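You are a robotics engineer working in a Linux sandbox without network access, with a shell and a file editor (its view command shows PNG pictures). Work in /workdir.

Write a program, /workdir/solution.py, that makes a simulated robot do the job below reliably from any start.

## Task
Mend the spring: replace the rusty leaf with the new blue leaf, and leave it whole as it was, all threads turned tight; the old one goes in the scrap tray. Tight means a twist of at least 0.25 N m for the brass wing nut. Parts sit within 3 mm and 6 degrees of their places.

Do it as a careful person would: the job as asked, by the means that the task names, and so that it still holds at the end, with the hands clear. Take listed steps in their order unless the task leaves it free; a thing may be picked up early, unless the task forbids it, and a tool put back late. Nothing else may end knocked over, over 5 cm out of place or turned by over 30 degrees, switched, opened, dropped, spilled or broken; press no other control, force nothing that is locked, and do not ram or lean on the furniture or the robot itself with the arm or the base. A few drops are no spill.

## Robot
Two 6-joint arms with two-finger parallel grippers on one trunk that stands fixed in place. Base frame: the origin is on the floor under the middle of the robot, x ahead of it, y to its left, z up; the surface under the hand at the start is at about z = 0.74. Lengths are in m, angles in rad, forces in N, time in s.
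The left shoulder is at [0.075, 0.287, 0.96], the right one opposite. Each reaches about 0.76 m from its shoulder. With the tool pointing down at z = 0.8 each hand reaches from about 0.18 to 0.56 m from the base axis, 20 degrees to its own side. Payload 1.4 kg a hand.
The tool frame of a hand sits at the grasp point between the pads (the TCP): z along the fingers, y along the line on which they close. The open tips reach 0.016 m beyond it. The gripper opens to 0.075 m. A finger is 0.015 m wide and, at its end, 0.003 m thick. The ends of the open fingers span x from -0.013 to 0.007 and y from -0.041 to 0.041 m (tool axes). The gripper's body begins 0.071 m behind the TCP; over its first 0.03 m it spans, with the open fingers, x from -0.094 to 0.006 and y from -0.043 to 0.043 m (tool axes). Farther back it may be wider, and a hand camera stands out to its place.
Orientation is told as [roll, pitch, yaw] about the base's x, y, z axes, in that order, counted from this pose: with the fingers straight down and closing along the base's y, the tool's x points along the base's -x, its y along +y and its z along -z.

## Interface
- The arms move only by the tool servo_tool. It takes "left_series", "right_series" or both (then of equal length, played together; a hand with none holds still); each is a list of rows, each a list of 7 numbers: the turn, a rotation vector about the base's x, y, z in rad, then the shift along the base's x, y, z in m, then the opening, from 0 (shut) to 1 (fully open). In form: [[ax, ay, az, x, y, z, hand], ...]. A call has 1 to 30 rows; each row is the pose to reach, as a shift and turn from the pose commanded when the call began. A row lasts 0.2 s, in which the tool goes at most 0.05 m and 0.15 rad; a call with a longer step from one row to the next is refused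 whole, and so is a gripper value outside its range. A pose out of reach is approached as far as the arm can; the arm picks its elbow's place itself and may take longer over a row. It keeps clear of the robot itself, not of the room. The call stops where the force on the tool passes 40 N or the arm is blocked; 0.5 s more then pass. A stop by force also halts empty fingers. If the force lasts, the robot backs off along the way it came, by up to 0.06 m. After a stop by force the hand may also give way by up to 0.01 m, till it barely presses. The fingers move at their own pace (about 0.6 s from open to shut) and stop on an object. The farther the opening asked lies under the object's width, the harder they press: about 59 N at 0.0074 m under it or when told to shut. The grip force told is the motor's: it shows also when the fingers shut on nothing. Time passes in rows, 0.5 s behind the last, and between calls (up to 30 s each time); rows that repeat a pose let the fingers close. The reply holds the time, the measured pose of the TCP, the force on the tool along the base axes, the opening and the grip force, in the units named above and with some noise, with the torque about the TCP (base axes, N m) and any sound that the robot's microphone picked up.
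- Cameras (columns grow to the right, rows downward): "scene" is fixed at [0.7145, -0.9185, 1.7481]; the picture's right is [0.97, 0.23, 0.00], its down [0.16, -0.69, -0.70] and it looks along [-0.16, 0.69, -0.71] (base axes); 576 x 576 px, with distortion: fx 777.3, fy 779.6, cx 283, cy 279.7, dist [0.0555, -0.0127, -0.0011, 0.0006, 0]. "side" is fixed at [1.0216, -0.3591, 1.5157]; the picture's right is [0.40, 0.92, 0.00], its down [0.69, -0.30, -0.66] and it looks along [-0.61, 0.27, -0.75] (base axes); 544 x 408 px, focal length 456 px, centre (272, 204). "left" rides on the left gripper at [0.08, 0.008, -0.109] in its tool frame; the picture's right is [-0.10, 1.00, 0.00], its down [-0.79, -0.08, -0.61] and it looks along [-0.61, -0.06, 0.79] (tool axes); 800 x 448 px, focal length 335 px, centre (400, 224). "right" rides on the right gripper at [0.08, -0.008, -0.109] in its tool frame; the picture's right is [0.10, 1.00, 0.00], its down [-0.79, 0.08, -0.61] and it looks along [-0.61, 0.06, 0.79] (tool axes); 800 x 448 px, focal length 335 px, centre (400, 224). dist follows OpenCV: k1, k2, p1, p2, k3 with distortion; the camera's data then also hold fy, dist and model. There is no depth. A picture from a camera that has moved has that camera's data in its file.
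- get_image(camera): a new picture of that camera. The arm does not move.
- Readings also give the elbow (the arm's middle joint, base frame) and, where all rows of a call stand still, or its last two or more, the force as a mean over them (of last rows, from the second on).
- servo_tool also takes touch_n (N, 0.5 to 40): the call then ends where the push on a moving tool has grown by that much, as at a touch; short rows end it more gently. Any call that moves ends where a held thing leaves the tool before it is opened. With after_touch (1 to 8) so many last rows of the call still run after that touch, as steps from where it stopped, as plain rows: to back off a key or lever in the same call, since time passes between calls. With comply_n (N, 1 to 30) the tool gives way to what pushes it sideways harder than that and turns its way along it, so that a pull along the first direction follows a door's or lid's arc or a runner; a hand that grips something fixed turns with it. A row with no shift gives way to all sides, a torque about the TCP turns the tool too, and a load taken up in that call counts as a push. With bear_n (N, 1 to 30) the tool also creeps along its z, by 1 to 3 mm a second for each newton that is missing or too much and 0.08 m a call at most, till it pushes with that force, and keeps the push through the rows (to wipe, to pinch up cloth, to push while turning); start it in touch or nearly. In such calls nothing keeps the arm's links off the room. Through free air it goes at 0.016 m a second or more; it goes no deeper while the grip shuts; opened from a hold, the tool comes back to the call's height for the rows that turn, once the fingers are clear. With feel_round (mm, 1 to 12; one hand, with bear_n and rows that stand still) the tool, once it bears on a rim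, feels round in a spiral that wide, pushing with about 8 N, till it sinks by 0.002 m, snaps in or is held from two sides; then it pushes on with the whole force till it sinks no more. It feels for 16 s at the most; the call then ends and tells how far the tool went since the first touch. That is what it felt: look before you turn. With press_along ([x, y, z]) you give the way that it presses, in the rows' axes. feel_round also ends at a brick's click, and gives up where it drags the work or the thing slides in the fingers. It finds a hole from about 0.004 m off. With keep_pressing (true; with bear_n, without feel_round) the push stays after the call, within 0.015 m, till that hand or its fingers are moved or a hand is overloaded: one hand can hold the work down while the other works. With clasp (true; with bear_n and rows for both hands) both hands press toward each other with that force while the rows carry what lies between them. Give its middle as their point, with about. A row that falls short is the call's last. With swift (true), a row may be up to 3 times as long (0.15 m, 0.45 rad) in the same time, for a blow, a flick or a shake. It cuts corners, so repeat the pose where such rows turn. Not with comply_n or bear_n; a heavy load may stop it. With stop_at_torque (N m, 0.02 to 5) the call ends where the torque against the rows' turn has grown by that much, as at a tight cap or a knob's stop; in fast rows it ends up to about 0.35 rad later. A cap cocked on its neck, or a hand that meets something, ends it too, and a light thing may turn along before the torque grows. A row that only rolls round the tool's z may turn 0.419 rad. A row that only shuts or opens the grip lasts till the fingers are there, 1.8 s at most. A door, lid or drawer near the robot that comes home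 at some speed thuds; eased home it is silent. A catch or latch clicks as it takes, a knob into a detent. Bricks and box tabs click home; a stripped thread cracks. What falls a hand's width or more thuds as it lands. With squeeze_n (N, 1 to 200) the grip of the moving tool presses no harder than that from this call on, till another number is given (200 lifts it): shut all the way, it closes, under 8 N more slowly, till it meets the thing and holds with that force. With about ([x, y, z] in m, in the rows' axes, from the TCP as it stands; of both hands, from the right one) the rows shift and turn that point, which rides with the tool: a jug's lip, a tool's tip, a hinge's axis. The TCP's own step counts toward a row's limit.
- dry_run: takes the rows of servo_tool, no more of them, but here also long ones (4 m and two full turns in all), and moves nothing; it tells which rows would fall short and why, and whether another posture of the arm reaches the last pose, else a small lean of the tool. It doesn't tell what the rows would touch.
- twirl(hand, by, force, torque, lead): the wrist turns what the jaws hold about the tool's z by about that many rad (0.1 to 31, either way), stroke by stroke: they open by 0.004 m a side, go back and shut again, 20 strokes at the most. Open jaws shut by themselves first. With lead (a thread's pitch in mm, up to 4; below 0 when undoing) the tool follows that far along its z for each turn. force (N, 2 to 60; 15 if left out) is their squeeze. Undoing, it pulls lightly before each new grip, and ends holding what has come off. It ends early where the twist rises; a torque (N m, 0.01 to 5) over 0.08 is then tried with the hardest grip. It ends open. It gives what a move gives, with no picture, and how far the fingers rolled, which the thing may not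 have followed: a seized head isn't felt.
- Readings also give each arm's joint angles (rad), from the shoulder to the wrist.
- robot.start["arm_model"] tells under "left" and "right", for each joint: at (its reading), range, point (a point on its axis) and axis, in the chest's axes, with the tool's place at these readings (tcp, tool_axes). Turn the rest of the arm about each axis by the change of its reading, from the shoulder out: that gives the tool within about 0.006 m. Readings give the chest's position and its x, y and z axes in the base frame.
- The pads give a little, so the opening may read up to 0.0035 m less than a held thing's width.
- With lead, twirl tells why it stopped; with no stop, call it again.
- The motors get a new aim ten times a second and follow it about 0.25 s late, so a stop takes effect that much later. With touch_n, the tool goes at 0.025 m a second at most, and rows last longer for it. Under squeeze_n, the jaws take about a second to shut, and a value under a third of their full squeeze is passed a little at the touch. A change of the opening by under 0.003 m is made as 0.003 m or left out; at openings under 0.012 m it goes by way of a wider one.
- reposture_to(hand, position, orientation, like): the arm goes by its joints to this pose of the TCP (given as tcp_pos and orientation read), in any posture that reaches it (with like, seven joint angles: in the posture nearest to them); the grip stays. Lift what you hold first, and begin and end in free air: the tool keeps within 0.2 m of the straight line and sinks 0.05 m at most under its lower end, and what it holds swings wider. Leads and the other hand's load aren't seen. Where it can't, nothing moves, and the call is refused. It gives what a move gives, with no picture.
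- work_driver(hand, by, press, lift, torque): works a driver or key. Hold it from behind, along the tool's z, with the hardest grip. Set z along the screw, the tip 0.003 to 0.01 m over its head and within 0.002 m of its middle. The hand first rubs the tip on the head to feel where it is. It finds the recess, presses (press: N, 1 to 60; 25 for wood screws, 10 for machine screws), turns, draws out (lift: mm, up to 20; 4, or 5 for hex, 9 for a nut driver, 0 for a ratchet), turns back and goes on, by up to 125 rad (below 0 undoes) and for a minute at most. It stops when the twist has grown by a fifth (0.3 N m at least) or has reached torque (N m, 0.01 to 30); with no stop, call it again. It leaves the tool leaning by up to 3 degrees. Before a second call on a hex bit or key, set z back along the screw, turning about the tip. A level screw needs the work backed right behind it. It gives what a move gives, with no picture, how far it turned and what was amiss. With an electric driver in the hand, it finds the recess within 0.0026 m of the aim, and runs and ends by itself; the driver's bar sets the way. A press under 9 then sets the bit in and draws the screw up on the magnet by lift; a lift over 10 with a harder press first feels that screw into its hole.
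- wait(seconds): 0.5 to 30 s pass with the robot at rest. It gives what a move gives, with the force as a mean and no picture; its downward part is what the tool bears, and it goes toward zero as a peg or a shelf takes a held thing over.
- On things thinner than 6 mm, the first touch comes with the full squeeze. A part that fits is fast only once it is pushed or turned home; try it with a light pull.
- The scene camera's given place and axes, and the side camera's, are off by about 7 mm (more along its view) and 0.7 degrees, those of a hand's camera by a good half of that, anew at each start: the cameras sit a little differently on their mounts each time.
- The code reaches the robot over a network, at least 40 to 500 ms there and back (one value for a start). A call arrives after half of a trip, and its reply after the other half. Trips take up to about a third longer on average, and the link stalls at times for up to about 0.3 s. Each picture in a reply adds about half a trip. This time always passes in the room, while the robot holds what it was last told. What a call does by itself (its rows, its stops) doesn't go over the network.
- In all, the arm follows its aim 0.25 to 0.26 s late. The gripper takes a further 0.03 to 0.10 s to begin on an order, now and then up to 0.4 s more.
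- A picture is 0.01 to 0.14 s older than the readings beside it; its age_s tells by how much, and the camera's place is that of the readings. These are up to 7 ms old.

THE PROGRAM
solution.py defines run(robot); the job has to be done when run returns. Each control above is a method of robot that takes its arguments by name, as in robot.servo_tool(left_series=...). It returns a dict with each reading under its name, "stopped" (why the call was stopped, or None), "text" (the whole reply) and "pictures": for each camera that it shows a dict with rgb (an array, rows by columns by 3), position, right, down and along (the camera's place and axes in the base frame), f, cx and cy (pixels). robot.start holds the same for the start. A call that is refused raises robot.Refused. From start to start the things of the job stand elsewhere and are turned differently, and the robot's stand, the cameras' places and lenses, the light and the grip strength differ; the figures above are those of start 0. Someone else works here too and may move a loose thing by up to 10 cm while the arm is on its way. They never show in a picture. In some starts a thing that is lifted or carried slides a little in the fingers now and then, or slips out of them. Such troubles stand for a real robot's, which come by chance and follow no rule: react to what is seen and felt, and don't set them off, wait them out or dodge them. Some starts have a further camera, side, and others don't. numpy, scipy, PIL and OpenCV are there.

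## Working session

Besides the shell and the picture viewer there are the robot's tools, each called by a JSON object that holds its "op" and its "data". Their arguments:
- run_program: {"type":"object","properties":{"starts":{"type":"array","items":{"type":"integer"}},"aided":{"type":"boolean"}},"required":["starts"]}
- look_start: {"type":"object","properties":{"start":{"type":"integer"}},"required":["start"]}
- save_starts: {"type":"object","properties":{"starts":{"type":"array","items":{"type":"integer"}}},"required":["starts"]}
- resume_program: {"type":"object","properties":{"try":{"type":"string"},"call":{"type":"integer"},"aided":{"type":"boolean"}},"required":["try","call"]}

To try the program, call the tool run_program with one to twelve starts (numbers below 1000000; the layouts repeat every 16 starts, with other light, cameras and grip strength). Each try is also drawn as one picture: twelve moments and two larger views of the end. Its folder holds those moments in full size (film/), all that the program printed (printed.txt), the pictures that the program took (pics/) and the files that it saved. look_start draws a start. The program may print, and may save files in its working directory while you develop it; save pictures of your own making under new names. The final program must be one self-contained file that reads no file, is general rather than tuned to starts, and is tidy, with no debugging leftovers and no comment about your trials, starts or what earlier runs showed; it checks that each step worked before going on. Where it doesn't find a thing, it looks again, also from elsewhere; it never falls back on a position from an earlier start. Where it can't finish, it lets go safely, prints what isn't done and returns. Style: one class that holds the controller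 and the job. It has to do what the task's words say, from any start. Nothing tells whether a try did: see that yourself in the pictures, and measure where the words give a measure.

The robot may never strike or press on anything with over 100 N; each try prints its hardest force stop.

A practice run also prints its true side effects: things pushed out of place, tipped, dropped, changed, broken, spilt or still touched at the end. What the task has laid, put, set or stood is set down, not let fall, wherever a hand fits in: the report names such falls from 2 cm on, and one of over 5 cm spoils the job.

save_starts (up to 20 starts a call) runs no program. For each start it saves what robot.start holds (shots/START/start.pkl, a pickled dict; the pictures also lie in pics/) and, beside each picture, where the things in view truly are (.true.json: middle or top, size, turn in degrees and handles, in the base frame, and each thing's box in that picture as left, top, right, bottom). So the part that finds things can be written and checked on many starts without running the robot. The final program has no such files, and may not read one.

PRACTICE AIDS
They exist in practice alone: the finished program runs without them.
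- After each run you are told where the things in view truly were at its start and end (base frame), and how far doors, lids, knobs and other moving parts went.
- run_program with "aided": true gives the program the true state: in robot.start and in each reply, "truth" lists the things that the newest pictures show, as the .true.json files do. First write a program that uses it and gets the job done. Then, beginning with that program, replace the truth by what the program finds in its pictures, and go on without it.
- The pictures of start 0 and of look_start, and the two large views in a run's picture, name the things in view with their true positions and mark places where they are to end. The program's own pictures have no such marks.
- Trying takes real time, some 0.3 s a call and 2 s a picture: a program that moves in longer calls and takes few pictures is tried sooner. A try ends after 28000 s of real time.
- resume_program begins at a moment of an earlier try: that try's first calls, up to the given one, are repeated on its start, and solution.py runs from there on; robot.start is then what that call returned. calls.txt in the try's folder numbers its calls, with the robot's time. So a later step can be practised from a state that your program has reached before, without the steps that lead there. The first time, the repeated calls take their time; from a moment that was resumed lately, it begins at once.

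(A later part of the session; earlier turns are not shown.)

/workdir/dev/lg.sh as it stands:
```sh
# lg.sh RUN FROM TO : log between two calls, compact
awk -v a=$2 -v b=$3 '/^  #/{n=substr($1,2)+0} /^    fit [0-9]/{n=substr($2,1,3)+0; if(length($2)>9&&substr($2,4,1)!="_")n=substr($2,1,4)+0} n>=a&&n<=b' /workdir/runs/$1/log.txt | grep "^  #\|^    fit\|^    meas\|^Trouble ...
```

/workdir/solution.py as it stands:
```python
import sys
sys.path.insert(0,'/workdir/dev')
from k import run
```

{"op": "resume_program", "data": {"try": "070_start1205", "call": 285}}

```text
start 1205: the program ran to its end; ended at 1786 s after 256 calls; force stops 0; side effects: none; picture: runs/073_start1205/film.png
truly, at the start (base frame, m): long black leaf middle [0.399, 0.117, 0.804], turned -45.0 degrees; blue leaf middle [0.277, 0.191, 0.749], turned 37.0 degrees; short black leaf middle [0.399, 0.117, 0.826], turned -45.0 degrees; red clip pin middle [0.318, 0.189, 0.824], turned -45.0 degrees; red clip pin middle [0.471, 0.036, 0.824], turned -45.0 degrees; brass wing nut middle [0.399, 0.117, 0.844], turned -45.0 degrees; rusty leaf middle [0.399, 0.117, 0.815], turned -45.0 degrees; scrap top [0.426, -0.066, 0.744], turned 144.0 degrees; scrap tray middle [0.426, -0.066, 0.752], turned 144.0 degrees; leaflet middle [0.524, 0.386, 0.873], turned -43.0 degrees
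truly, at the end (base frame, m): long black leaf middle [0.399, 0.117, 0.804], turned -45.0 degrees; blue leaf middle [0.4, 0.118, 0.815], turned 135.0 degrees; short black leaf middle [0.439, 0.054, 0.751], turned -16.0 degrees; red clip pin middle [0.238, 0.041, 0.747], turned -180.0 degrees; red clip pin middle [0.444, -0.186, 0.747], turned -120.0 degrees; brass wing nut middle [0.284, 0.081, 0.752], turned -47.0 degrees; rusty leaf middle [0.423, -0.065, 0.753], turned -40.0 degrees; scrap top [0.426, -0.067, 0.744], turned 144.0 degrees; leaflet middle [0.524, 0.386, 0.873], turned -43.0 degrees; scrap tray middle [0.426, -0.067, 0.752], turned 144.0 degrees
[#318 no hand can get at the short leaf] [#325 no hand can get at the short leaf] [#342 the short leaf is not where it was] [#359 no hand can get at the short leaf] [#403 no hand can get at the short leaf] [#424 something is in the left hand's way] [#442 the short leaf is not where it was] [#452 the short leaf is not where it was] [#461 no hand can get at the short leaf] [#488 something is in the right hand's way] [#495 the short leaf is not where it was] [#531 no hand can get at the short leaf] [#539 no hand can get at the short leaf] t=1786 real=1026
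```

{"op": "resume_program", "data": {"try": "070_start1210", "call": 329}}

```text
start 1210: the program ran to its end; ended at 922 s after 38 calls; force stops 0; side effects: none; picture: runs/074_start1210/film.png
truly, at the start (base frame, m): long black leaf middle [0.47, 0.046, 0.804], turned -45.0 degrees; blue leaf middle [0.259, 0.111, 0.749], turned -38.0 degrees; short black leaf middle [0.47, 0.046, 0.826], turned -45.0 degrees; red clip pin middle [0.389, 0.118, 0.824], turned -45.0 degrees; red clip pin middle [0.542, -0.035, 0.824], turned -45.0 degrees; brass wing nut middle [0.47, 0.046, 0.844], turned -45.0 degrees; rusty leaf middle [0.47, 0.046, 0.815], turned -45.0 degrees; scrap top [0.566, -0.24, 0.744], turned -45.0 degrees; scrap tray middle [0.566, -0.24, 0.752], turned -45.0 degrees; leaflet middle [0.594, 0.259, 0.873], turned -45.0 degrees
truly, at the end (base frame, m): long black leaf middle [0.47, 0.046, 0.804], turned -45.0 degrees; blue leaf middle [0.273, 0.092, 0.749], turned -58.0 degrees; short black leaf middle [0.517, 0.132, 0.746], turned -45.0 degrees; red clip pin middle [0.415, -0.019, 0.747], turned -121.0 degrees; red clip pin middle [0.455, -0.079, 0.747], turned -60.0 degrees; brass wing nut middle [0.419, 0.231, 0.752], turned -30.0 degrees; rusty leaf middle [0.562, -0.228, 0.753], turned -44.0 degrees; scrap top [0.566, -0.24, 0.744], turned -45.0 degrees; scrap tray middle [0.566, -0.24, 0.752], turned -45.0 degrees; leaflet middle [0.594, 0.259, 0.873], turned -45.0 degrees
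6:#367 t=921 real=73
```

```bash
cd /workdir; sh dev/lg.sh 073_start1205 286 410 120 | grep -v "^fit\|^meas" | head -90; ls runs/073_start1205 | grep "^ov_" | head -30 | tr '\n' ' '
```

```text
#286 l -> (-3 -75 184) off [1.3 0.2 0.4] F [-4 0 -1] w 59.8 
#288 l -> (-74 -124 165) off [1.7 -0.7 -0.7] F [-0 0 2] w 59.8 
#290 l -> (-264 91 265) off [-0.2 1.1 1.1] F [-1 -1 -1] w 59.8 
#291 r -> (-70 -60 90) off [-2.0 -0.5 -0.4] F [-1 1 0] w 44.9 
#293 r -> (-70 -63 97) off [-0.5 0.2 1.2] F [-0 1 2] w 44.9 
#295 r -> (-71 -64 53) off [-0.1 -0.4 -2.1] F [-2 3 2] w 44.9 
#297 r -> (-73 -66 49) off [-0.0 -0.5 -0.1] F [ 1 -3 1] w 44.9 
#298 r -> (-73 -66 29) off [0.5 -0.1 1.7] F [ 1 -2 3] w 44.9 
#299 r -> (-73 -66 29) off [0.2 -0.2 1.6] F [ 1 -2 3] w 44.9 
#300 r -> (-73 -66 29) off [-0.2 -0.2 1.5] F [ 1 -2 3] w 44.9 
#301 r -> (-73 -66 29) off [0.6 0.1 1.6] F [-2 -0 4] w 44.9 
#302 r -> (-73 -66 29) off [0.4 -0.0 1.4] F [-0 -1 5] w 44.9 
#303 r -> (-73 -66 29) off [0.1 -0.3 1.4] F [-0 -2 6] w 44.9 
#304 r -> (-73 -66 29) off [0.3 -0.2 1.4] F [ 1 -4 4] w 45.1 
#305 r -> (-73 -66 29) off [0.5 0.2 1.3] F [-1 -2 5] w 45.1 
#306 r -> (-73 -66 29) off [-0.0 -0.0 1.3] F [ 0 -1 5] w 45.1 
#307 r -> (-73 -66 29) off [0.2 0.0 1.3] F [ 0 -3 6] w 45.1 
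#308 open right 0 -> 34.8 f 56
#309 r -> (-15 -55 27) off [-4.1 0.9 5.6] F [-1 -0 -0] w 34.7 
#310 r -> (-15 -55 27) off [-2.9 0.5 5.4] F [-1 -6 2] w 34.7 
#311 r -> (-15 -55 26) off [-2.6 0.7 5.8] F [-1 -6 5] w 34.7 
#312 r -> (-15 -55 26) off [-2.5 0.2 5.8] F [-3 -6 6] w 34.7 
#313 r -> (-15 -56 26) off [-2.7 1.0 5.9] F [-2 -7 10] w 34.7 
#314 r -> (-15 -55 18) off [-3.2 0.2 12.9] F [-1 -3 10] w 34.7 
#315 r -> (-19 -55 31) off [-0.1 0.1 0.7] F [-1 0 5] w 34.7 
#316 open right 45 -> 44.7 f 0
#317 r -> (-16 -63 62) off [0.4 0.3 -5.4] F [-1 3 -1] w 44.7 
Trouble: no hand can get at the short leaf
#320 r -> (-16 -63 89) off [0.4 -0.7 -4.1] F [ 1 -0 -2] w 44.7 
=== step 8 put on the short leaf
#321 r -> (253 -426 261) off [2.8 -0.6 -0.8] F [4 3 2] w 44.7 
#322 l -> (41 -30 190) off [0.6 -1.9 0.0] F [-4 -1 -1] w 59.8 
#324 l -> (26 -75 184) off [0.5 0.5 -3.0] F [ 0 1 -1] w 59.8 
Trouble: no hand can get at the short leaf
=== step 8 put on the short leaf
#327 l -> (39 -26 190) off [0.2 0.0 -0.1] F [-4 -1 -2] w 59.8 
#329 l -> (39 -26 190) off [0.7 1.2 0.2] F [ 3 1 -0] w 59.8 
#331 l -> (-29 -95 165) off [1.7 0.2 0.9] F [-1 0 2] w 59.8 
#333 l -> (-263 91 266) off [-0.8 -0.3 0.4] F [ 1 -1 -2] w 59.8 
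#334 r -> (-28 -54 95) off [-0.9 1.0 -1.6] F [-0 0 1] w 44.7 
#337 r -> (-28 -56 102) off [0.5 -0.5 -2.2] F [ 2 -5 1] w 44.7 
#339 r -> (-20 -52 92) off [-0.4 1.5 1.0] F [-0 -0 2] w 44.7 
#341 r -> (-22 -53 46) off [-0.1 -0.3 -1.3] F [ 0 -1 2] w 44.7 
Trouble: the short leaf is not where it was
#344 r -> (-22 -56 81) off [1.1 -2.3 -4.8] F [ 1 -1 -2] w 44.7 
=== step 8 put on the short leaf
#345 r -> (45 -74 184) off [0.1 0.6 -2.9] F [-0 5 0] w 59.7 
#347 r -> (128 -72 165) off [0.2 1.9 3.5] F [-0 1 1] w 59.7 
#349 r -> (253 -426 267) off [0.2 -0.9 0.8] F [3 1 2] w 59.7 
#350 l -> (-37 -72 165) off [0.6 -0.8 0.1] F [-0 1 2] w 59.8 
#352 l -> (-70 -20 210) off [-0.3 -0.6 -1.2] F [-3 -1 -1] w 59.8 
#354 l -> (-186 34 258) off [1.0 0.1 1.2] F [ 3 -0 0] w 59.8 
#357 l -> (-277 97 258) off [-0.3 1.8 1.7] F [0 1 1] w 59.8 
#359 l -> (-263 90 268) off [-0.3 1.0 0.6] F [-2 2 -2] w 59.8 
Trouble: no hand can get at the short leaf
=== step 8 put on the short leaf
#361 l -> (13 -30 190) off [-0.5 0.8 -0.6] F [-3 -1 -1] w 59.8 
#363 l -> (13 -30 190) off [0.4 0.3 -0.8] F [4 1 1] w 59.8 
#365 l -> (-29 -55 184) off [-0.4 0.7 -1.7] F [3 1 1] w 59.8 
#367 l -> (-70 -20 210) off [-0.1 -0.5 -0.4] F [ 1 0 -2] w 59.8 
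#369 l -> (-185 34 258) off [-0.6 0.2 0.8] F [4 0 1] w 59.8 
#372 l -> (-277 98 257) off [-0.3 0.5 1.2] F [-0 0 0] w 59.8 
#374 l -> (-263 90 267) off [0.4 0.5 0.9] F [-0 1 -1] w 59.8 
#375 r -> (108 -98 165) off [-0.5 0.7 -0.8] F [0 1 2] w 59.7 
#377 r -> (254 -425 267) off [0.5 -0.9 1.6] F [2 2 1] w 59.7 
#378 l -> (-29 -56 94) off [-1.3 -0.9 -1.8] F [-0 -0 2] w 44.9 
#380 l -> (-29 -54 52) off [-1.2 -0.8 -1.9] F [ 2 -1 -0] w 44.9 
#382 l -> (-30 -54 48) off [-2.0 -0.1 -2.5] F [-0 1 2] w 44.9 
#383 l -> (-30 -54 48) off [-1.4 0.1 -1.7] F [-1 1 -2] w 44.9 
#384 l -> (-30 -54 48) off [0.8 0.3 0.6] F [ 0 1 -3] w 44.9 
#385 l -> (-30 -54 28) off [3.5 -0.5 1.8] F [-1 -1 4] w 44.7 
#386 l -> (-30 -54 28) off [0.5 -0.4 -0.4] F [-1 -0 2] w 44.7 
#387 open left 0 -> 34.3 f 56
#388 l -> (6 -56 29) off [-2.5 -2.1 -0.7] F [-2 0 1] w 34.3 
#389 l -> (6 -56 25) off [3.3 0.5 2.9] F [-1 -0 1] w 34.3 
#390 l -> (6 -56 25) off [3.1 -0.2 2.3] F [-1 -0 1] w 34.3 
#391 l -> (6 -56 25) off [2.8 0.6 2.2] F [-1 -1 2] w 34.3 
#392 l -> (6 -57 25) off [2.9 -0.1 2.3] F [-4 0 2] w 34.3 
#393 l -> (5 -56 25) off [3.4 0.4 2.4] F [-1 0 2] w 34.3 
#394 l -> (6 -56 25) off [2.2 0.5 2.3] F [-2 -1 3] w 34.3 
#395 l -> (6 -57 25) off [3.0 0.2 2.2] F [-0 1 3] w 34.3 
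#396 l -> (5 -55 25) off [3.1 0.1 1.7] F [-1 -1 4] w 34.3 
#397 l -> (7 -57 25) off [1.9 0.6 2.0] F [-4 0 3] w 34.3 
#398 l -> (5 -57 25) off [4.5 -0.3 2.5] F [ 2 1 -0] w 34.3 
#399 l -> (6 -56 20) off [3.3 0.8 7.0] F [-3 -1 9] w 34.3 
#400 l -> (9 -56 27) off [0.2 -0.1 0.5] F [-0 -0 4] w 34.3 
#401 open left 45 -> 45.2 f 0
#402 l -> (11 -57 62) off [-0.6 0.9 0.4] F [ 4 1 -2] w 45.4 
Trouble: no hand can get at the short leaf
#405 l -> (9 -54 97) off [0.2 -0.2 0.1] F [ 0 1 -2] w 45.4 
ov_287_left.jpg ov_289_left.jpg ov_292_right.jpg ov_294_right.jpg ov_296_right.jpg ov_318_right.jpg ov_323_left.jpg ov_325_left.jpg ov_328_left.jpg ov_330_left.jpg ov_332_left.jpg ov_335_right.jpg ov_338_right.jpg ov_340_right.jpg ov_342_right.jpg ov_346_right.jpg ov_348_right.jpg ov_351_left.jpg ov_353_left.jpg ov_355_left.jpg ov_358_left.jpg ov_362_left.jpg ov_364_left.jpg ov_366_left.jpg ov_368_left.jpg ov_370_left.jpg ov_373_left.jpg ov_376_right.jpg ov_379_left.jpg ov_381_left.jpg 
```

```bash
cd /workdir; cat dev/build.sh; cat dev/drop.txt; wc -l src/*; diff <(cat src_bak14/*.py) <(cat src/*.py) | head -400
```

```text
cd /workdir; python3 - <<'P'
import glob
open('solution.py','w').write('\n\n\n'.join(open(f).read().strip('\n') for f in sorted(glob.glob('src/[abcd]*.py')))+'\n\n'+open('src/e_job.py').read().strip('\n')+'\n')
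P
python3 -c "import solution" && wc -l solution.py; awk 'length>120{print FILENAME": "FNR": "length}' solution.py
0 0
   270 src/a_geo.py
   286 src/b_vis.py
   168 src/c_kin.py
   726 src/d_ctl.py
   517 src/e_job.py
  1967 total
745a746
>     ramps = [shift(z=39) @ turn("y", side * 2600 / half_length) for side in (1, -1)]
746a748
>                  likenesses=[np.eye(4), *(inv(rest) @ ramp @ rest for ramp in ramps)],
939,940c941,942
<             hindered = self.fell_short() or norm(np.add(self.reply[hand + "_force"], (0, 0, arm.load))) > 6
<             if hindered and len(misses) > 2 and min(misses[-3:]) > 4:
---
>             force = norm(np.add(self.reply[hand + "_force"], (0, 0, arm.load)))
>             if len(misses) > 2 and (force > 16 or (min(misses[-3:]) > 4 and (force > 6 or self.fell_short()))):
960,961c962,964
<         direct = np.array([self.tool(hand, joints) for joints in
<                            np.linspace(arm.joints, self.joints_for(hand, goal, arm.zero), count)])
---
>         end = min((self.joints_for(hand, goal, arm.zero + (0, 0, 0, 0, 0, roll)) for roll in (0, -2, 2)),
>                   key=lambda joints: not near(self.tool(hand, joints), goal, 60, 15))
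>         direct = np.array([self.tool(hand, joints) for joints in np.linspace(arm.joints, end, count)])
1105,1106c1108,1109
<         if self.daring:
<             # Where its true tilt has led nowhere, the part is handled as if it lay flat.
---
>         if self.daring and part.rest[2, :3] @ part.pose[2, :3] > 0.96:
>             # Where a slight tilt has led nowhere, the part is handled as if it lay flat.
1141c1144
<         """Search round the middle for a part, on the table or on the spring's top. Tells whether it was found."""
---
>         """Search round the middle for a part. Gives the states of it that match, and leaves it in the best one."""
1163,1167c1166,1170
<             match, state = max(matches, key=lambda each: each[0])
<             vars(part).update(state)
<             if match:
<                 return True
<         return False
---
>             matches.sort(key=lambda each: -each[0])
>             vars(part).update(matches[0][1])
>             if matches[0][0]:
>                 return [state for match, state in matches if match]
>         return []
1171a1175,1178
>     def raised(self, name):
>         """Whether a part is on the spring, or leans on something."""
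>         return self.parts[name].pose[2, 3] > self.parts[name].rest[2, 3] + 15
> 
1214,1222c1221,1225
<     def find_on_spring(self, view, name):
<         """Look whether a part sits in its place or lies loose on top of the spring."""
<         part, leaves = self.parts[name], [each for key, each in self.parts.items() if "leaf" in key and each.fitted]
<         part.pose = part.last_seen
<         part.fitted = self.measure_fitted(view, name)
<         if not part.fitted:
<             part.pose = None
<         top = max([76.0, *(leaf.home[2, 3] for leaf in leaves)])
<         return part.fitted or self.find_loose([view], name, (0, 0), 130, top)
---
>     def find_anywhere(self, views, name, middle, radius):
>         """As find_loose, both on the table and on top of the spring."""
>         top = max([76.0, *(part.home[2, 3] for key, part in self.parts.items() if "leaf" in key and part.fitted)])
>         guesses = self.find_loose(views, name, middle, radius)
>         return guesses if name == "tray" else guesses + self.find_loose(views[:1], name, (0, 0), 130, top)
1232,1238c1235,1256
<             views = searches.pop(0)()
<             if views and (part.home is None or not self.find_on_spring(views[0], name)):
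<                 self.find_loose(views, name, (0, -50), 430)
<             if part.pose is not None and "leaf" in name and not part.fitted and not part.floor:
<                 # Only from its side does a leaf show for sure which way up it lies.
<                 middle, yaw = part.pose[:2, 3], heading(part.pose)
<                 self.find_loose(self.overlook(*middle, yaw - 90, yaw + 90, slant=30), name, middle, 25)
---
>             views, part.pose = searches.pop(0)(), part.last_seen
>             part.fitted = bool(views) and name != "tray" and self.measure_fitted(views[0], name)
>             if not part.fitted:
>                 part.pose = None
>                 guesses = self.find_anywhere(views, name, (0, -50), 430)
>                 if guesses and "leaf" in name:
>                     self.look_again(name, views[:3], guesses)
> 
>     def look_again(self, name, views, guesses):
>         """Only from its side does a leaf show which way up it lies and what it leans on. All pictures must agree."""
>         part = self.parts[name]
>         middle, yaw = part.pose[:2, 3], heading(part.pose)
>         side_views = self.overlook(*middle, yaw - 90, yaw + 90, slant=30)
> 
>         def refined(guess):
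>             vars(part).update(guess)
>             for covariance in (spread(5, 4), spread(2, 1.5)):
>                 match = sum(self.measure(view, name, covariance, 0.3) for view in side_views + views)
>             return match, dict(vars(part))
> 
>         guesses = guesses + self.find_anywhere(side_views, name, middle, 100)
>         vars(part).update(max(map(refined, guesses), key=lambda each: each[0])[1])
1298c1316
<                 cost += crowding(clearance(field, shift(z=10) @ poses, part.shape.points), 5, 10)
---
>                 cost += crowding(clearance(field, shift(z=10) @ poses, part.shape.points), 5 - 5 * self.daring, 10)
1377c1395
<         return (hand, way[0], way[1:]) if np.isfinite(effort[0]) and not self.parts[name].floor else None
---
>         return (hand, way[0], way[1:]) if np.isfinite(effort[0]) and not self.raised(name) else None
1417c1435
<         ends[some] = crowding(clearance(field, poses[some], part.shape.points), 12, AMPLE)
---
>         ends[some] = 2 * crowding(clearance(field, poses[some], part.shape.points), 7, AMPLE)
1588c1606
<         if part.fitted or part.floor:
---
>         if self.raised(name):
1793c1811
<         if self.parts[name].fitted or self.parts[name].floor or self.in_tray(name):
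---
>         if self.raised(name) or self.in_tray(name):
```

```bash
cd /workdir; rm -rf src_bak15; cp -r src src_bak15; sh dev/build.sh; cp solution.py sol_v3.py; cat src/e_job.py
```

```text
1966 solution.py

    # ------------------------------------------------------------ handling

    def sight(self, hand, name, reach):
        """Measure a part that is not in a hand, and search round its place if it has been moved."""
        view, part = self.look(hand), self.parts[name]
        if part.fitted:
            seen = self.measure_fitted(view, name)
        else:
            before, reach = part.pose, min(reach, 8) if part.floor else reach
            seen = self.measure_lying(view, name, reach) and near(before, part.pose, reach + 2, 90)
            seen = seen or self.find_loose([view], name, before[:2, 3], 140, part.floor)
        if not seen:
            self.forget(name)
        require(seen, f"the {name} is not where it was")

    def give_up(self, name):
        """Where there is no way to take a part, it is looked for anew at the next try."""
        self.forget(name)
        require(False, f"no hand can get at the {name}")

    def grasp(self, name, plan, opening=None):
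        """Take hold of a part. plan() gives the hand, the grip and its purpose, anew whenever the part has moved."""
        part = self.parts[name]
        for _ in range(5):
            self.find(name)
            hand, pinched, purpose = plan() or self.give_up(name)
            arm, planned = self.arms[hand], part.pose
            self.park(*(other for other in HANDS if other != hand))
            arm.opening = arm.let_go = opening or part.opening
            self.travel(hand, shift(z=24 if part.fitted else 70) @ part.pose @ pinched, 4.0 if part.fitted else 12.0)
            self.sight(hand, name, 30)
            if not part.fitted and near(part.pose, planned, 10, 8):
                self.move(hand, shift(z=24) @ part.pose @ pinched, tolerance=4.0)
                self.sight(hand, name, 6)
            if near(part.pose, planned, 10, 25 if name == "nut" else 8):
                break
        else:
            require(False, f"the {name} doesn't stay in its place")
        if opening:
            self.move(hand, shift(z=20) @ part.pose @ pinched, tolerance=(1.5, 1.5, 3))
        self.move(hand, part.pose @ pinched, tolerance=(2, 2, 1.2), stride=8.0)
        self.set_opening(hand, 0)
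        # The jaws centre the part between them; along their faces it stays as it lay.
        part.pose = nudge(inv(pinched), gap(inv(pinched), inv(self.tool(hand)) @ part.pose) * (1, 0, 1, 0, 1, 0))
        arm.held, arm.grasped = name, part.pose
        if not self.holding(hand):
            self.take_readings(self.robot.wait(seconds=1.0))
        require(self.holding(hand), f"the {name} is not well between the fingers")
        return hand, purpose

    def holding(self, hand):
        arm = self.arms[hand]
        return abs(arm.width - self.parts[arm.held].width) < 2.5

    def release(self, hand):
        """Stop pushing, and open the fingers."""
        arm = self.arms[hand]
        part = self.parts[arm.held]
        part.pose, arm.held, arm.load = self.place_of(arm.held), None, 0.0
        self.drive(hand, self.tool(hand))
        self.set_opening(hand, arm.let_go)

    def rise(self, hand, height=35.0):
        """Move up along the faces of the fingers."""
        tool = self.tool(hand)
        self.move(hand, shift(*height * (-DOWN - tool[2, 1] * tool[:3, 1])) @ tool, stride=10.0)

    def aim_held(self, hand, pose):
        """The tool's pose that puts the held part at this pose."""
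        return pose @ inv(self.parts[self.arms[hand].held].pose)

    def lift_out(self, hand):
        """Draw the held part out of the spring, or lift it off the table."""
        arm, start = self.arms[hand], self.tool(hand)
        part = self.parts[arm.held]
        arm.load = part.weight
        if part.fitted and "leaf" in arm.held and self.bite > 3:
            self.press(hand, shift(z=22) @ start)
            if -self.reply[hand + "_force"][2] > part.weight + 5.5:
                arm.load, self.bite = 0.0, self.bite - 1.3
                self.press(hand, start)
                raise RuntimeError("the fingers have caught the leaf below too")
        self.move(hand, (part.way_out if part.fitted else shift(z=35)) @ start, stride=5.0)
        part.fitted, part.floor = False, 0.0

    def creep(self, hand, goal, along, step, aside=(0, 0), sway=0.0):
        """Inch the held part along a line to the goal. Tells whether it got there.

        After each step the hand steers back to the line. Where the part sticks, it pushes a little harder
        and sways round the line. Sideways the wrist is softer than downward, so it may lag farther.
        """
        arm, aim = self.arms[hand], self.aim_held(hand, goal)
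        across, sag, behind = np.array([(1, 0, 0), np.cross(along, (1, 0, 0))]), arm.sag, 0.0
        left = wanted = gap(self.tool(hand), aim)[:3] @ along
        stuck = 0
        for _ in range(30):
            if left < 1 or behind > max(9 + 2 * step, 17 * along @ INWARD):
                break
            wanted = max(min(left - step, wanted), 0)
            offset = aside + sway * stuck * np.array([np.cos(2.4 * stuck), np.sin(2.4 * stuck)])
            self.press(hand, shift(*(offset @ across - wanted * along)) @ aim)
            self.take_up(hand)
            before, left = left, gap(self.tool(hand), aim)[:3] @ along
            stuck += left > before - step / 3
            behind += left - wanted
        arm.sag, arm.lead = sag, np.clip(arm.lead + arm.sag - sag, -JOINT_FRICTION, JOINT_FRICTION)
        return left < 1

    def ease_off(self, hand, mouth):
        """Stop pushing and look. Gives how far the held part is from the mouth, and the line of sight to it."""
        self.press(hand, self.tool(hand))
        camera, place = self.measure_held(hand).pose, self.place_of(self.arms[hand].held)
        return gap(mouth, place)[:3], gap(camera, place)[:3]

    def correct_held(self, hand, step):
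        """Move the held part's pose by what a touch has shown: a picture doesn't tell its distance well."""
        arm = self.arms[hand]
        arm.grasped = self.parts[arm.held].pose = inv(self.tool(hand)) @ shift(*step) @ self.place_of(arm.held)

    def seek(self, hand, mouth, along, depth):
        """Bring the held part to where it meets a hole or the bolt, and feel it in by this depth."""
        arm, part = self.arms[hand], self.parts[self.arms[hand].held]
        for aside in (AIMS[0], AIMS[0], *AIMS, *2.2 * AIMS[1:3]):
            self.move(hand, self.aim_held(hand, shift(*-5 * along) @ mouth), tolerance=2.5, stride=6.0)
            self.measure_held(hand)
            in_hand = part.pose
            self.creep(hand, shift(*-0.5 * along) @ mouth, along, 4, aside)
            sunk = self.creep(hand, shift(*(depth + 2) * along) @ mouth, along, 1.5, aside, 0.25)
            off, ray = self.ease_off(hand, mouth)
            if sunk and off @ along > depth and norm(np.cross(off, along)) < 4:
                part.pose, part.fitted = in_hand, True
                return
            if abs(off @ along) < 1.2 * depth:
                self.correct_held(hand, -ray / (ray @ along) * np.clip(off @ along, -2, 2))
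        require(False, f"the {arm.held} doesn't go in")

    def set_down(self, hand, goal):
        """Lower the held part till the support bears it, let go, and see that it stays."""
        arm, name = self.arms[hand], self.arms[hand].held
        self.creep(hand, shift(z=3) @ goal, DOWN, 6, sway=0.15)
        require(self.place_of(name)[2, 3] < goal[2, 3] + 16, f"the {name} doesn't come down")
        arm.load = 0.0
        self.press(hand, self.aim_held(hand, shift(z=-2) @ goal))
        self.release(hand)
        self.rise(hand)
        self.sight(hand, name, 10)

    def lay(self, hand, goal):
        self.travel(hand, self.aim_held(hand, shift(z=25) @ goal))
        self.measure_held(hand)
        self.set_down(hand, goal)

    def drag(self, name):
        part = self.parts[name]
        if self.raised(name):
            self.give_up(name)
        hand, way = self.grasp(name, partial(self.plan_drag, name), part.width + DRAG_PLAY)
        arm = self.arms[hand]
        arm.load = part.weight * 125 / (125 + norm(part.pose[:3, 3]))
        self.move(hand, *(self.aim_held(hand, shift(z=DRAG_LIFT) @ pose) for pose in way), stride=8.0)
        self.set_down(hand, way[-1])

    def turn_over(self, name):
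        """Turn a leaf that lies on its back, in a grip so light that it swivels between the fingers."""
        hand, way = self.grasp(name, partial(self.plan_turn, name))
        arm, place = self.arms[hand], self.place_of(name)
        place = level(*place[:2, 3], 0, heading(place))[0] @ self.parts[name].rest
        try:
            self.play(hand, [arm.command], squeeze_n=2.4 * self.parts[name].weight)
            self.move(hand, *place @ way, stride=12.0, tolerance=4.0)
        finally:
            self.play(hand, [arm.command], squeeze_n=200)
        self.release(hand)
        self.parts[name].pose = place
        self.forget(name)
        self.rise(hand)

    def free(self, name):
        """Slide a leaf out from under what keeps it from being lifted."""
        for _ in range(6):
            self.find(name)
            if self.choose(name, self.destinations(name)) or self.choose(name, *self.free_spots(name, np.inf)):
                return
            self.drag(name)
        require(False, f"the {name} can't be got free")

    def plan_pick(self, name, goals, costs=0.0):
        """As choose. The fingers reach only part way down a leaf that is on the spring, and deeper on a loose one."""
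        part, plan = self.parts[name], self.choose(name, goals, costs)
        if plan and "leaf" in name and self.upright(name):
            plan[1] = shift(z=LEAF_BITE - (self.bite if part.fitted else min(9, part.rest[2, 3] - 2.5))) @ plan[1]
        return plan

    def plan_aside(self, name):
        spot = self.parts[name].spot
        return (spot is not None and self.plan_pick(name, spot[None])) or self.plan_pick(name, *self.free_spots(name))

    def put_aside(self, name):
        hand, goal = self.grasp(name, partial(self.plan_aside, name))
        self.lift_out(hand)
        self.lay(hand, goal)
        self.parts[name].spot = None

    def lay_aside(self, hand):
        """Find a place for the part in the hand, and lay it there."""
        name = self.arms[hand].held
        plan = self.plan_aside(name)
        require(plan, f"there is no room for the {name}")
        self.travel(hand, self.aim_held(hand, shift(z=30) @ plan[2]))
        self.set_down(hand, plan[2])
        self.parts[name].spot = None

    def fetch(self, name):
        """Pick a part up with a grip that gets it to its destination, by way of other places if need be."""
        for _ in range(8):
            self.find(name)
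            if not self.ready(name) and self.parts[name].slant is None and self.plan_turn(name):
                self.turn_over(name)
            elif self.choose(name, self.destinations(name)):
                hand, goal = self.grasp(name, lambda: self.plan_pick(name, self.destinations(name)))
                self.lift_out(hand)
                if self.ready(name):
                    return hand, goal
                self.lay(hand, goal)
            elif self.choose(name, *self.free_spots(name, np.inf)):
                self.put_aside(name)
            else:
                self.drag(name)
        require(False, f"the {name} can't be brought to its place")

    # ------------------------------------------------------------ the nut

    def on_nut(self, yaw, height):
        return shift(z=height) @ turn("z", yaw) @ self.strokes.grip

    def sweep(self, start, end, height):
        """Tool poses that turn the nut from one yaw to another and follow its thread."""
        yaws = np.linspace(start, end, int(abs(end - start) / 7) + 2)[1:]
        return [self.on_nut(yaw, height + (yaw - start) / 360 * NUT_PITCH) for yaw in yaws]

    def grip_nut(self, begin, sense):
        """Grip the nut's hub across its wings, as near to the yaw begin as they allow. Gives the yaw and the height."""
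        nut = self.parts["nut"]

        def plan():
            yaw = begin + sense * max((sense * (heading(nut.pose) - begin) + 25) % 180 - 25, 0)
            return self.strokes.hand, inv(nut.pose) @ self.on_nut(yaw, nut.pose[2, 3]), yaw

        return self.grasp("nut", plan)[1], self.place_of("nut")[2, 3]

    def pull_nut(self, hand):
        """Pull lightly at the nut. Tells whether it came off the bolt."""
        nut, start = self.parts["nut"], self.tool(hand)
        self.press(hand, shift(z=25) @ start)
        nut.fitted = self.tool(hand)[2, 3] < start[2, 3] + 12
        if nut.fitted:
            self.press(hand, start)
        return not nut.fitted

    def unscrew(self):
        hand, nut = self.strokes.hand, self.parts["nut"]
        for _ in range(24):
            self.find("nut")
            if not nut.fitted:
                self.take_off("nut")
                return
            yaw, height = self.grip_nut(self.strokes.low, 1)
            stroke = self.sweep(yaw, self.strokes.high, height + 1)
            if height < 97:
                self.press(hand, *stroke, stride=30.0)
            else:
                self.drive(hand, *stroke, stop_at_torque=0.35)
                require(self.holding(hand), "the nut has slipped out")
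                if self.pull_nut(hand):
                    self.measure_held(hand)
                    self.lay_aside(hand)
                    return
            self.release(hand)
            nut.pose[2, 3] = height + NUT_PITCH / 2
        require(False, "the nut doesn't come off")

    def twist(self, hand):
        """The torque with which the resting hand turns the nut clockwise."""
        self.take_readings(self.robot.wait(seconds=0.5))
        return self.reply[hand + "_moment"][2]

    def start_nut(self):
        """Set the nut on the bolt. It sinks only a little, so its rim first feels how high the bolt's top is."""
        hand = self.fetch("nut")[0]
        top = level(0, 0, BOLT_TOP, heading(self.on_nut(self.strokes.high, 0) @ self.parts["nut"].pose))[0]
        self.travel(hand, self.aim_held(hand, top @ shift(y=7, z=20)))
        self.move(hand, self.aim_held(hand, top @ shift(y=7, z=7)), tolerance=2.5, stride=6.0)
        self.measure_held(hand)
        self.creep(hand, top @ shift(y=7, z=-7), DOWN, 2.5)
        off, ray = self.ease_off(hand, top)
        require(abs(off[2]) < 6, "the nut has missed the bolt")
        self.correct_held(hand, -ray / ray[2] * off[2])
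        self.rise(hand, 6)
        self.seek(hand, top, DOWN, 1.4)

    def screw_on(self):
        hand, nut, low = self.strokes.hand, self.parts["nut"], self.strokes.low
        for _ in range(30):
            self.find("nut")
            if nut.fitted:
                yaw, height = self.grip_nut(self.strokes.high, -1)
            else:
                self.start_nut()
                yaw, height = self.strokes.high, NUT_MIDWAY
            stop = self.drive(hand, *self.sweep(yaw, low, height - 1), stop_at_torque=0.35)
            require(self.holding(hand), "the nut has slipped out")
            tight = stop and self.tighten(hand)
            self.release(hand)
            nut.pose[2, 3] = max(height - NUT_PITCH / 2, 92)
            if tight:
                self.rise(hand)
                self.sight(hand, "nut", 0)
                if nut.pose[2, 3] < NUT_MIDWAY:
                    return
                self.unscrew()
        require(False, "the nut doesn't get tight")

    def tighten(self, hand):
        """Turn the seated nut on in small steps. Tells whether it got tight before the stroke ran out."""
        low, height = self.strokes.low, self.place_of("nut")[2, 3]
        reached, twist = low + (heading(self.tool(hand) @ inv(self.strokes.grip)) - low + 90) % 360 - 90, 0
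        for yaw in np.arange(reached - 4, low - 16, -4):
            self.press(hand, self.on_nut(yaw, height - 1))
            twist = self.twist(hand)
            if twist > NUT_TIGHT:
                break
        return twist > 0.7 * NUT_TIGHT

    # ------------------------------------------------------------ the job

    def survey(self):
        pictures = self.robot.start["pictures"]
        for hand in HANDS:
            self.calibrate_mount(hand, pictures[hand])
        require(self.find_stand(pictures), "the spring is nowhere to be seen")
        for hand in HANDS:
            self.look(hand, pictures[hand])
        views = self.survey_views()
        require(views[0].sure, "the spring is not where it seemed to be")
        for name in ("blue leaf", "tray"):
            self.find_loose(views, name, (0, -50), 430)
            self.find(name)

    def make_room(self):
        """Get the blue leaf to where it can be lifted, and keep a spot for each part that comes off."""
        self.free("blue leaf")
        self.plan_strokes()
        for name in ("rusty leaf", "short leaf", "nut", "left pin", "right pin"):
            if name != "rusty leaf" or not self.choose(name, self.destinations(name)):
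                self.parts[name].spot = (self.choose(name, *self.free_spots(name)) or [None])[-1]

    def take_off(self, name):
        """Lay a part aside that is on the spring, or that has fallen into the tray."""
        self.find(name)
        if self.raised(name) or self.in_tray(name):
            self.put_aside(name)

    def scrapped(self):
        """Whether the rusty leaf lies down in the tray, with no end on the rim."""
        leaf = self.parts["rusty leaf"]
        return self.in_tray("rusty leaf") and carry(leaf.pose, leaf.shape.corners)[:, 2].max() < TRAY_RIM + 5

    def scrap(self, may_wait=False):
        """Take the rusty leaf to the tray. While the table is too crowded for that, it may wait off the spring."""
        name, tray = "rusty leaf", self.parts["tray"]
        self.find("tray")
        self.find(name)
        if not self.in_tray(name) and not self.choose(name, self.destinations(name)):
            self.take_off(name)
        if self.scrapped() or (may_wait and not self.choose(name, self.destinations(name))):
            return
        hand, goal = self.fetch(name)
        inside = inv(tray.pose) @ goal
        self.travel(hand, self.aim_held(hand, shift(z=45) @ goal))
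        view = self.measure_held(hand)
        if not (self.measure_lying(view, "tray", 10) or self.find_loose([view], "tray", tray.pose[:2, 3], 140)):
            self.lay_aside(hand)
            self.forget("tray")
            require(False, "the tray is not where it was")
        self.move(hand, self.aim_held(hand, shift(z=35) @ tray.pose @ inside))
        self.set_down(hand, tray.pose @ inside)
        require(self.scrapped(), "the rusty leaf doesn't lie in the tray")

    def stack(self, name):
        hand, goal = self.fetch(name)
        part, mouth = self.parts[name], shift(z=BOLT_TOP + LEAF_THICKNESS - goal[2, 3]) @ goal
        # Over the bolt the leaf hides the spring from the camera, so the hand first looks from beside it.
        self.travel(hand, self.aim_held(hand, shift(y=-55, z=15) @ mouth))
        self.measure_held(hand)
        self.seek(hand, mouth, DOWN, 5)
        self.set_down(hand, goal)
        require(near(part.pose, goal, 4, 3), f"the {name} doesn't sit in its place")

    def push_home(self, hand):
        """Push a pin that is in the near hole on through the far one, at other angles if it misses that."""
        name = self.arms[hand].held
        home = self.parts[name].home
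        for pitch, yaw in (*2 * AIMS, AIMS[0]):
            goal = shift(home[0, 3], -20, PIN_HOLE_Z) @ turn("x", pitch) @ turn("z", yaw) @ shift(y=PIN_HOME_Y + 20)
            self.creep(hand, shift(y=-12) @ goal, INWARD, 7)
            if self.place_of(name)[1, 3] < PIN_MOUTH_Y + 15:
                self.move(hand, shift(y=-25) @ self.tool(hand), stride=5.0)
                self.parts[name].fitted = False
                require(False, f"the {name} has missed its hole")
            self.creep(hand, goal, INWARD, 3, sway=0.2)
            self.press(hand, self.aim_held(hand, goal), push=8 * INWARD)
            if self.place_of(name)[1, 3] > PIN_HOME_Y - 2.5:
                break
            self.press(hand, self.aim_held(hand, shift(y=-16) @ goal))
        self.press(hand, self.aim_held(hand, home), push=3 * INWARD)
        self.release(hand)
        self.rise(hand)

    def inspect_pin(self, name):
        """Look at a pin from along the spring, where it shows how far it is in."""
        yaws, leans = np.array(list(product(range(-60, 241, 15), (0, 12, 25, 35)))).T
        tools = np.array([shift(self.parts[name].home[0, 3], -30, 145) @ turn("z", yaw)
                          @ grip((-25 - 1.7 * lean, 0, 0), 0, lean) for yaw, lean in zip(yaws, leans)])
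        hand = self.take_post(tools, 8 * np.sin(np.radians(yaws)) ** 2 + leans / 30)
        require(hand, f"no camera can get a view of the {name}")
        self.sight(hand, name, 0)

    def insert(self, name):
        part = self.parts[name]
        mouth = shift(part.home[0, 3], PIN_MOUTH_Y, PIN_HOLE_Z)
        for _ in range(3):
            self.find(name)
            if part.fitted:
                hand = self.grasp(name, partial(self.choose, name, part.home[None], start=part.home))[0]
            else:
                hand = self.fetch(name)[0]
                self.travel(hand, self.aim_held(hand, shift(y=-14) @ mouth))
                self.seek(hand, mouth, INWARD, 7)
            self.push_home(hand)
            self.inspect_pin(name)
            if near(part.pose, part.home, 2.8, 4.5) and abs(part.pose[1, 3] - PIN_HOME_Y) < 1.6:
                return
        require(near(part.pose, part.home, 2.8, 45), f"the {name} is not home")

    def steps(self):
        return [("look the bench over", self.survey),
                ("make room", self.make_room),
                ("take out the left pin", partial(self.take_off, "left pin")),
                ("take out the right pin", partial(self.take_off, "right pin")),
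                ("take off the nut", self.unscrew),
                ("take off the short leaf", partial(self.take_off, "short leaf")),
                ("take off the rusty leaf", partial(self.scrap, may_wait=True)),
                ("put on the blue leaf", partial(self.stack, "blue leaf")),
                ("put on the short leaf", partial(self.stack, "short leaf")),
                ("screw the nut tight", self.screw_on),
                ("put in the left pin", partial(self.insert, "left pin")),
                ("put in the right pin", partial(self.insert, "right pin")),
                ("put the rusty leaf in the tray", self.scrap),
                ("move the hands clear", partial(self.park, *HANDS))]

    def recover(self):
        """After a trouble, note where the hands were, to shun that next time, and leave them empty and clear."""
        self.take_readings(self.robot.wait(seconds=1.0))
        for hand, arm in self.arms.items():
            name = arm.held
            arm.setbacks.append(self.tool(hand))
            if name and self.holding(hand) and not self.parts[name].fitted:
                self.parts[name].spot = None
                self.rise(hand, 15)
                self.lay_aside(hand)
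            elif name:
                self.release(hand)
                self.forget(name)
            if not arm.parked and self.sightings and self.tool(hand)[2, 3] < 150:
                self.drive(hand, shift(z=35) @ self.tool(hand), stride=10.0)

    def let_go(self):
        """Lower whatever is still in a hand onto what lies below it, and open."""
        for hand, arm in self.arms.items():
            if arm.held:
                name, place = arm.held, self.place_of(arm.held)
                self.attempt(partial(self.creep, hand, shift(z=-place[2, 3]) @ place, DOWN, 8))
                self.release(hand)
                self.forget(name)
                self.rise(hand)

    def attempt(self, action):
        try:
            action()
        except Exception as trouble:
            print("Trouble:", trouble)
            return False
        return True

    def mend(self):
        """Do the steps in their order, and try each a few times."""
        steps, troubles = self.steps(), 0
        while steps and troubles < 12:
            self.daring = min(troubles // 2, 1)
            if self.attempt(steps[0][1]):
                steps, troubles = steps[1:], 0
                for arm in self.arms.values():
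                    arm.setbacks.clear()
            else:
                troubles += 1
                if not any(self.attempt(self.recover) for _ in range(2)):
                    self.attempt(self.let_go)
        if steps:
            self.attempt(partial(self.park, *HANDS))
            print("Not done:", "; ".join(title for title, _ in steps))
        else:
            print("The spring is mended.")


def run(robot):
    SpringMender(robot).mend()
```

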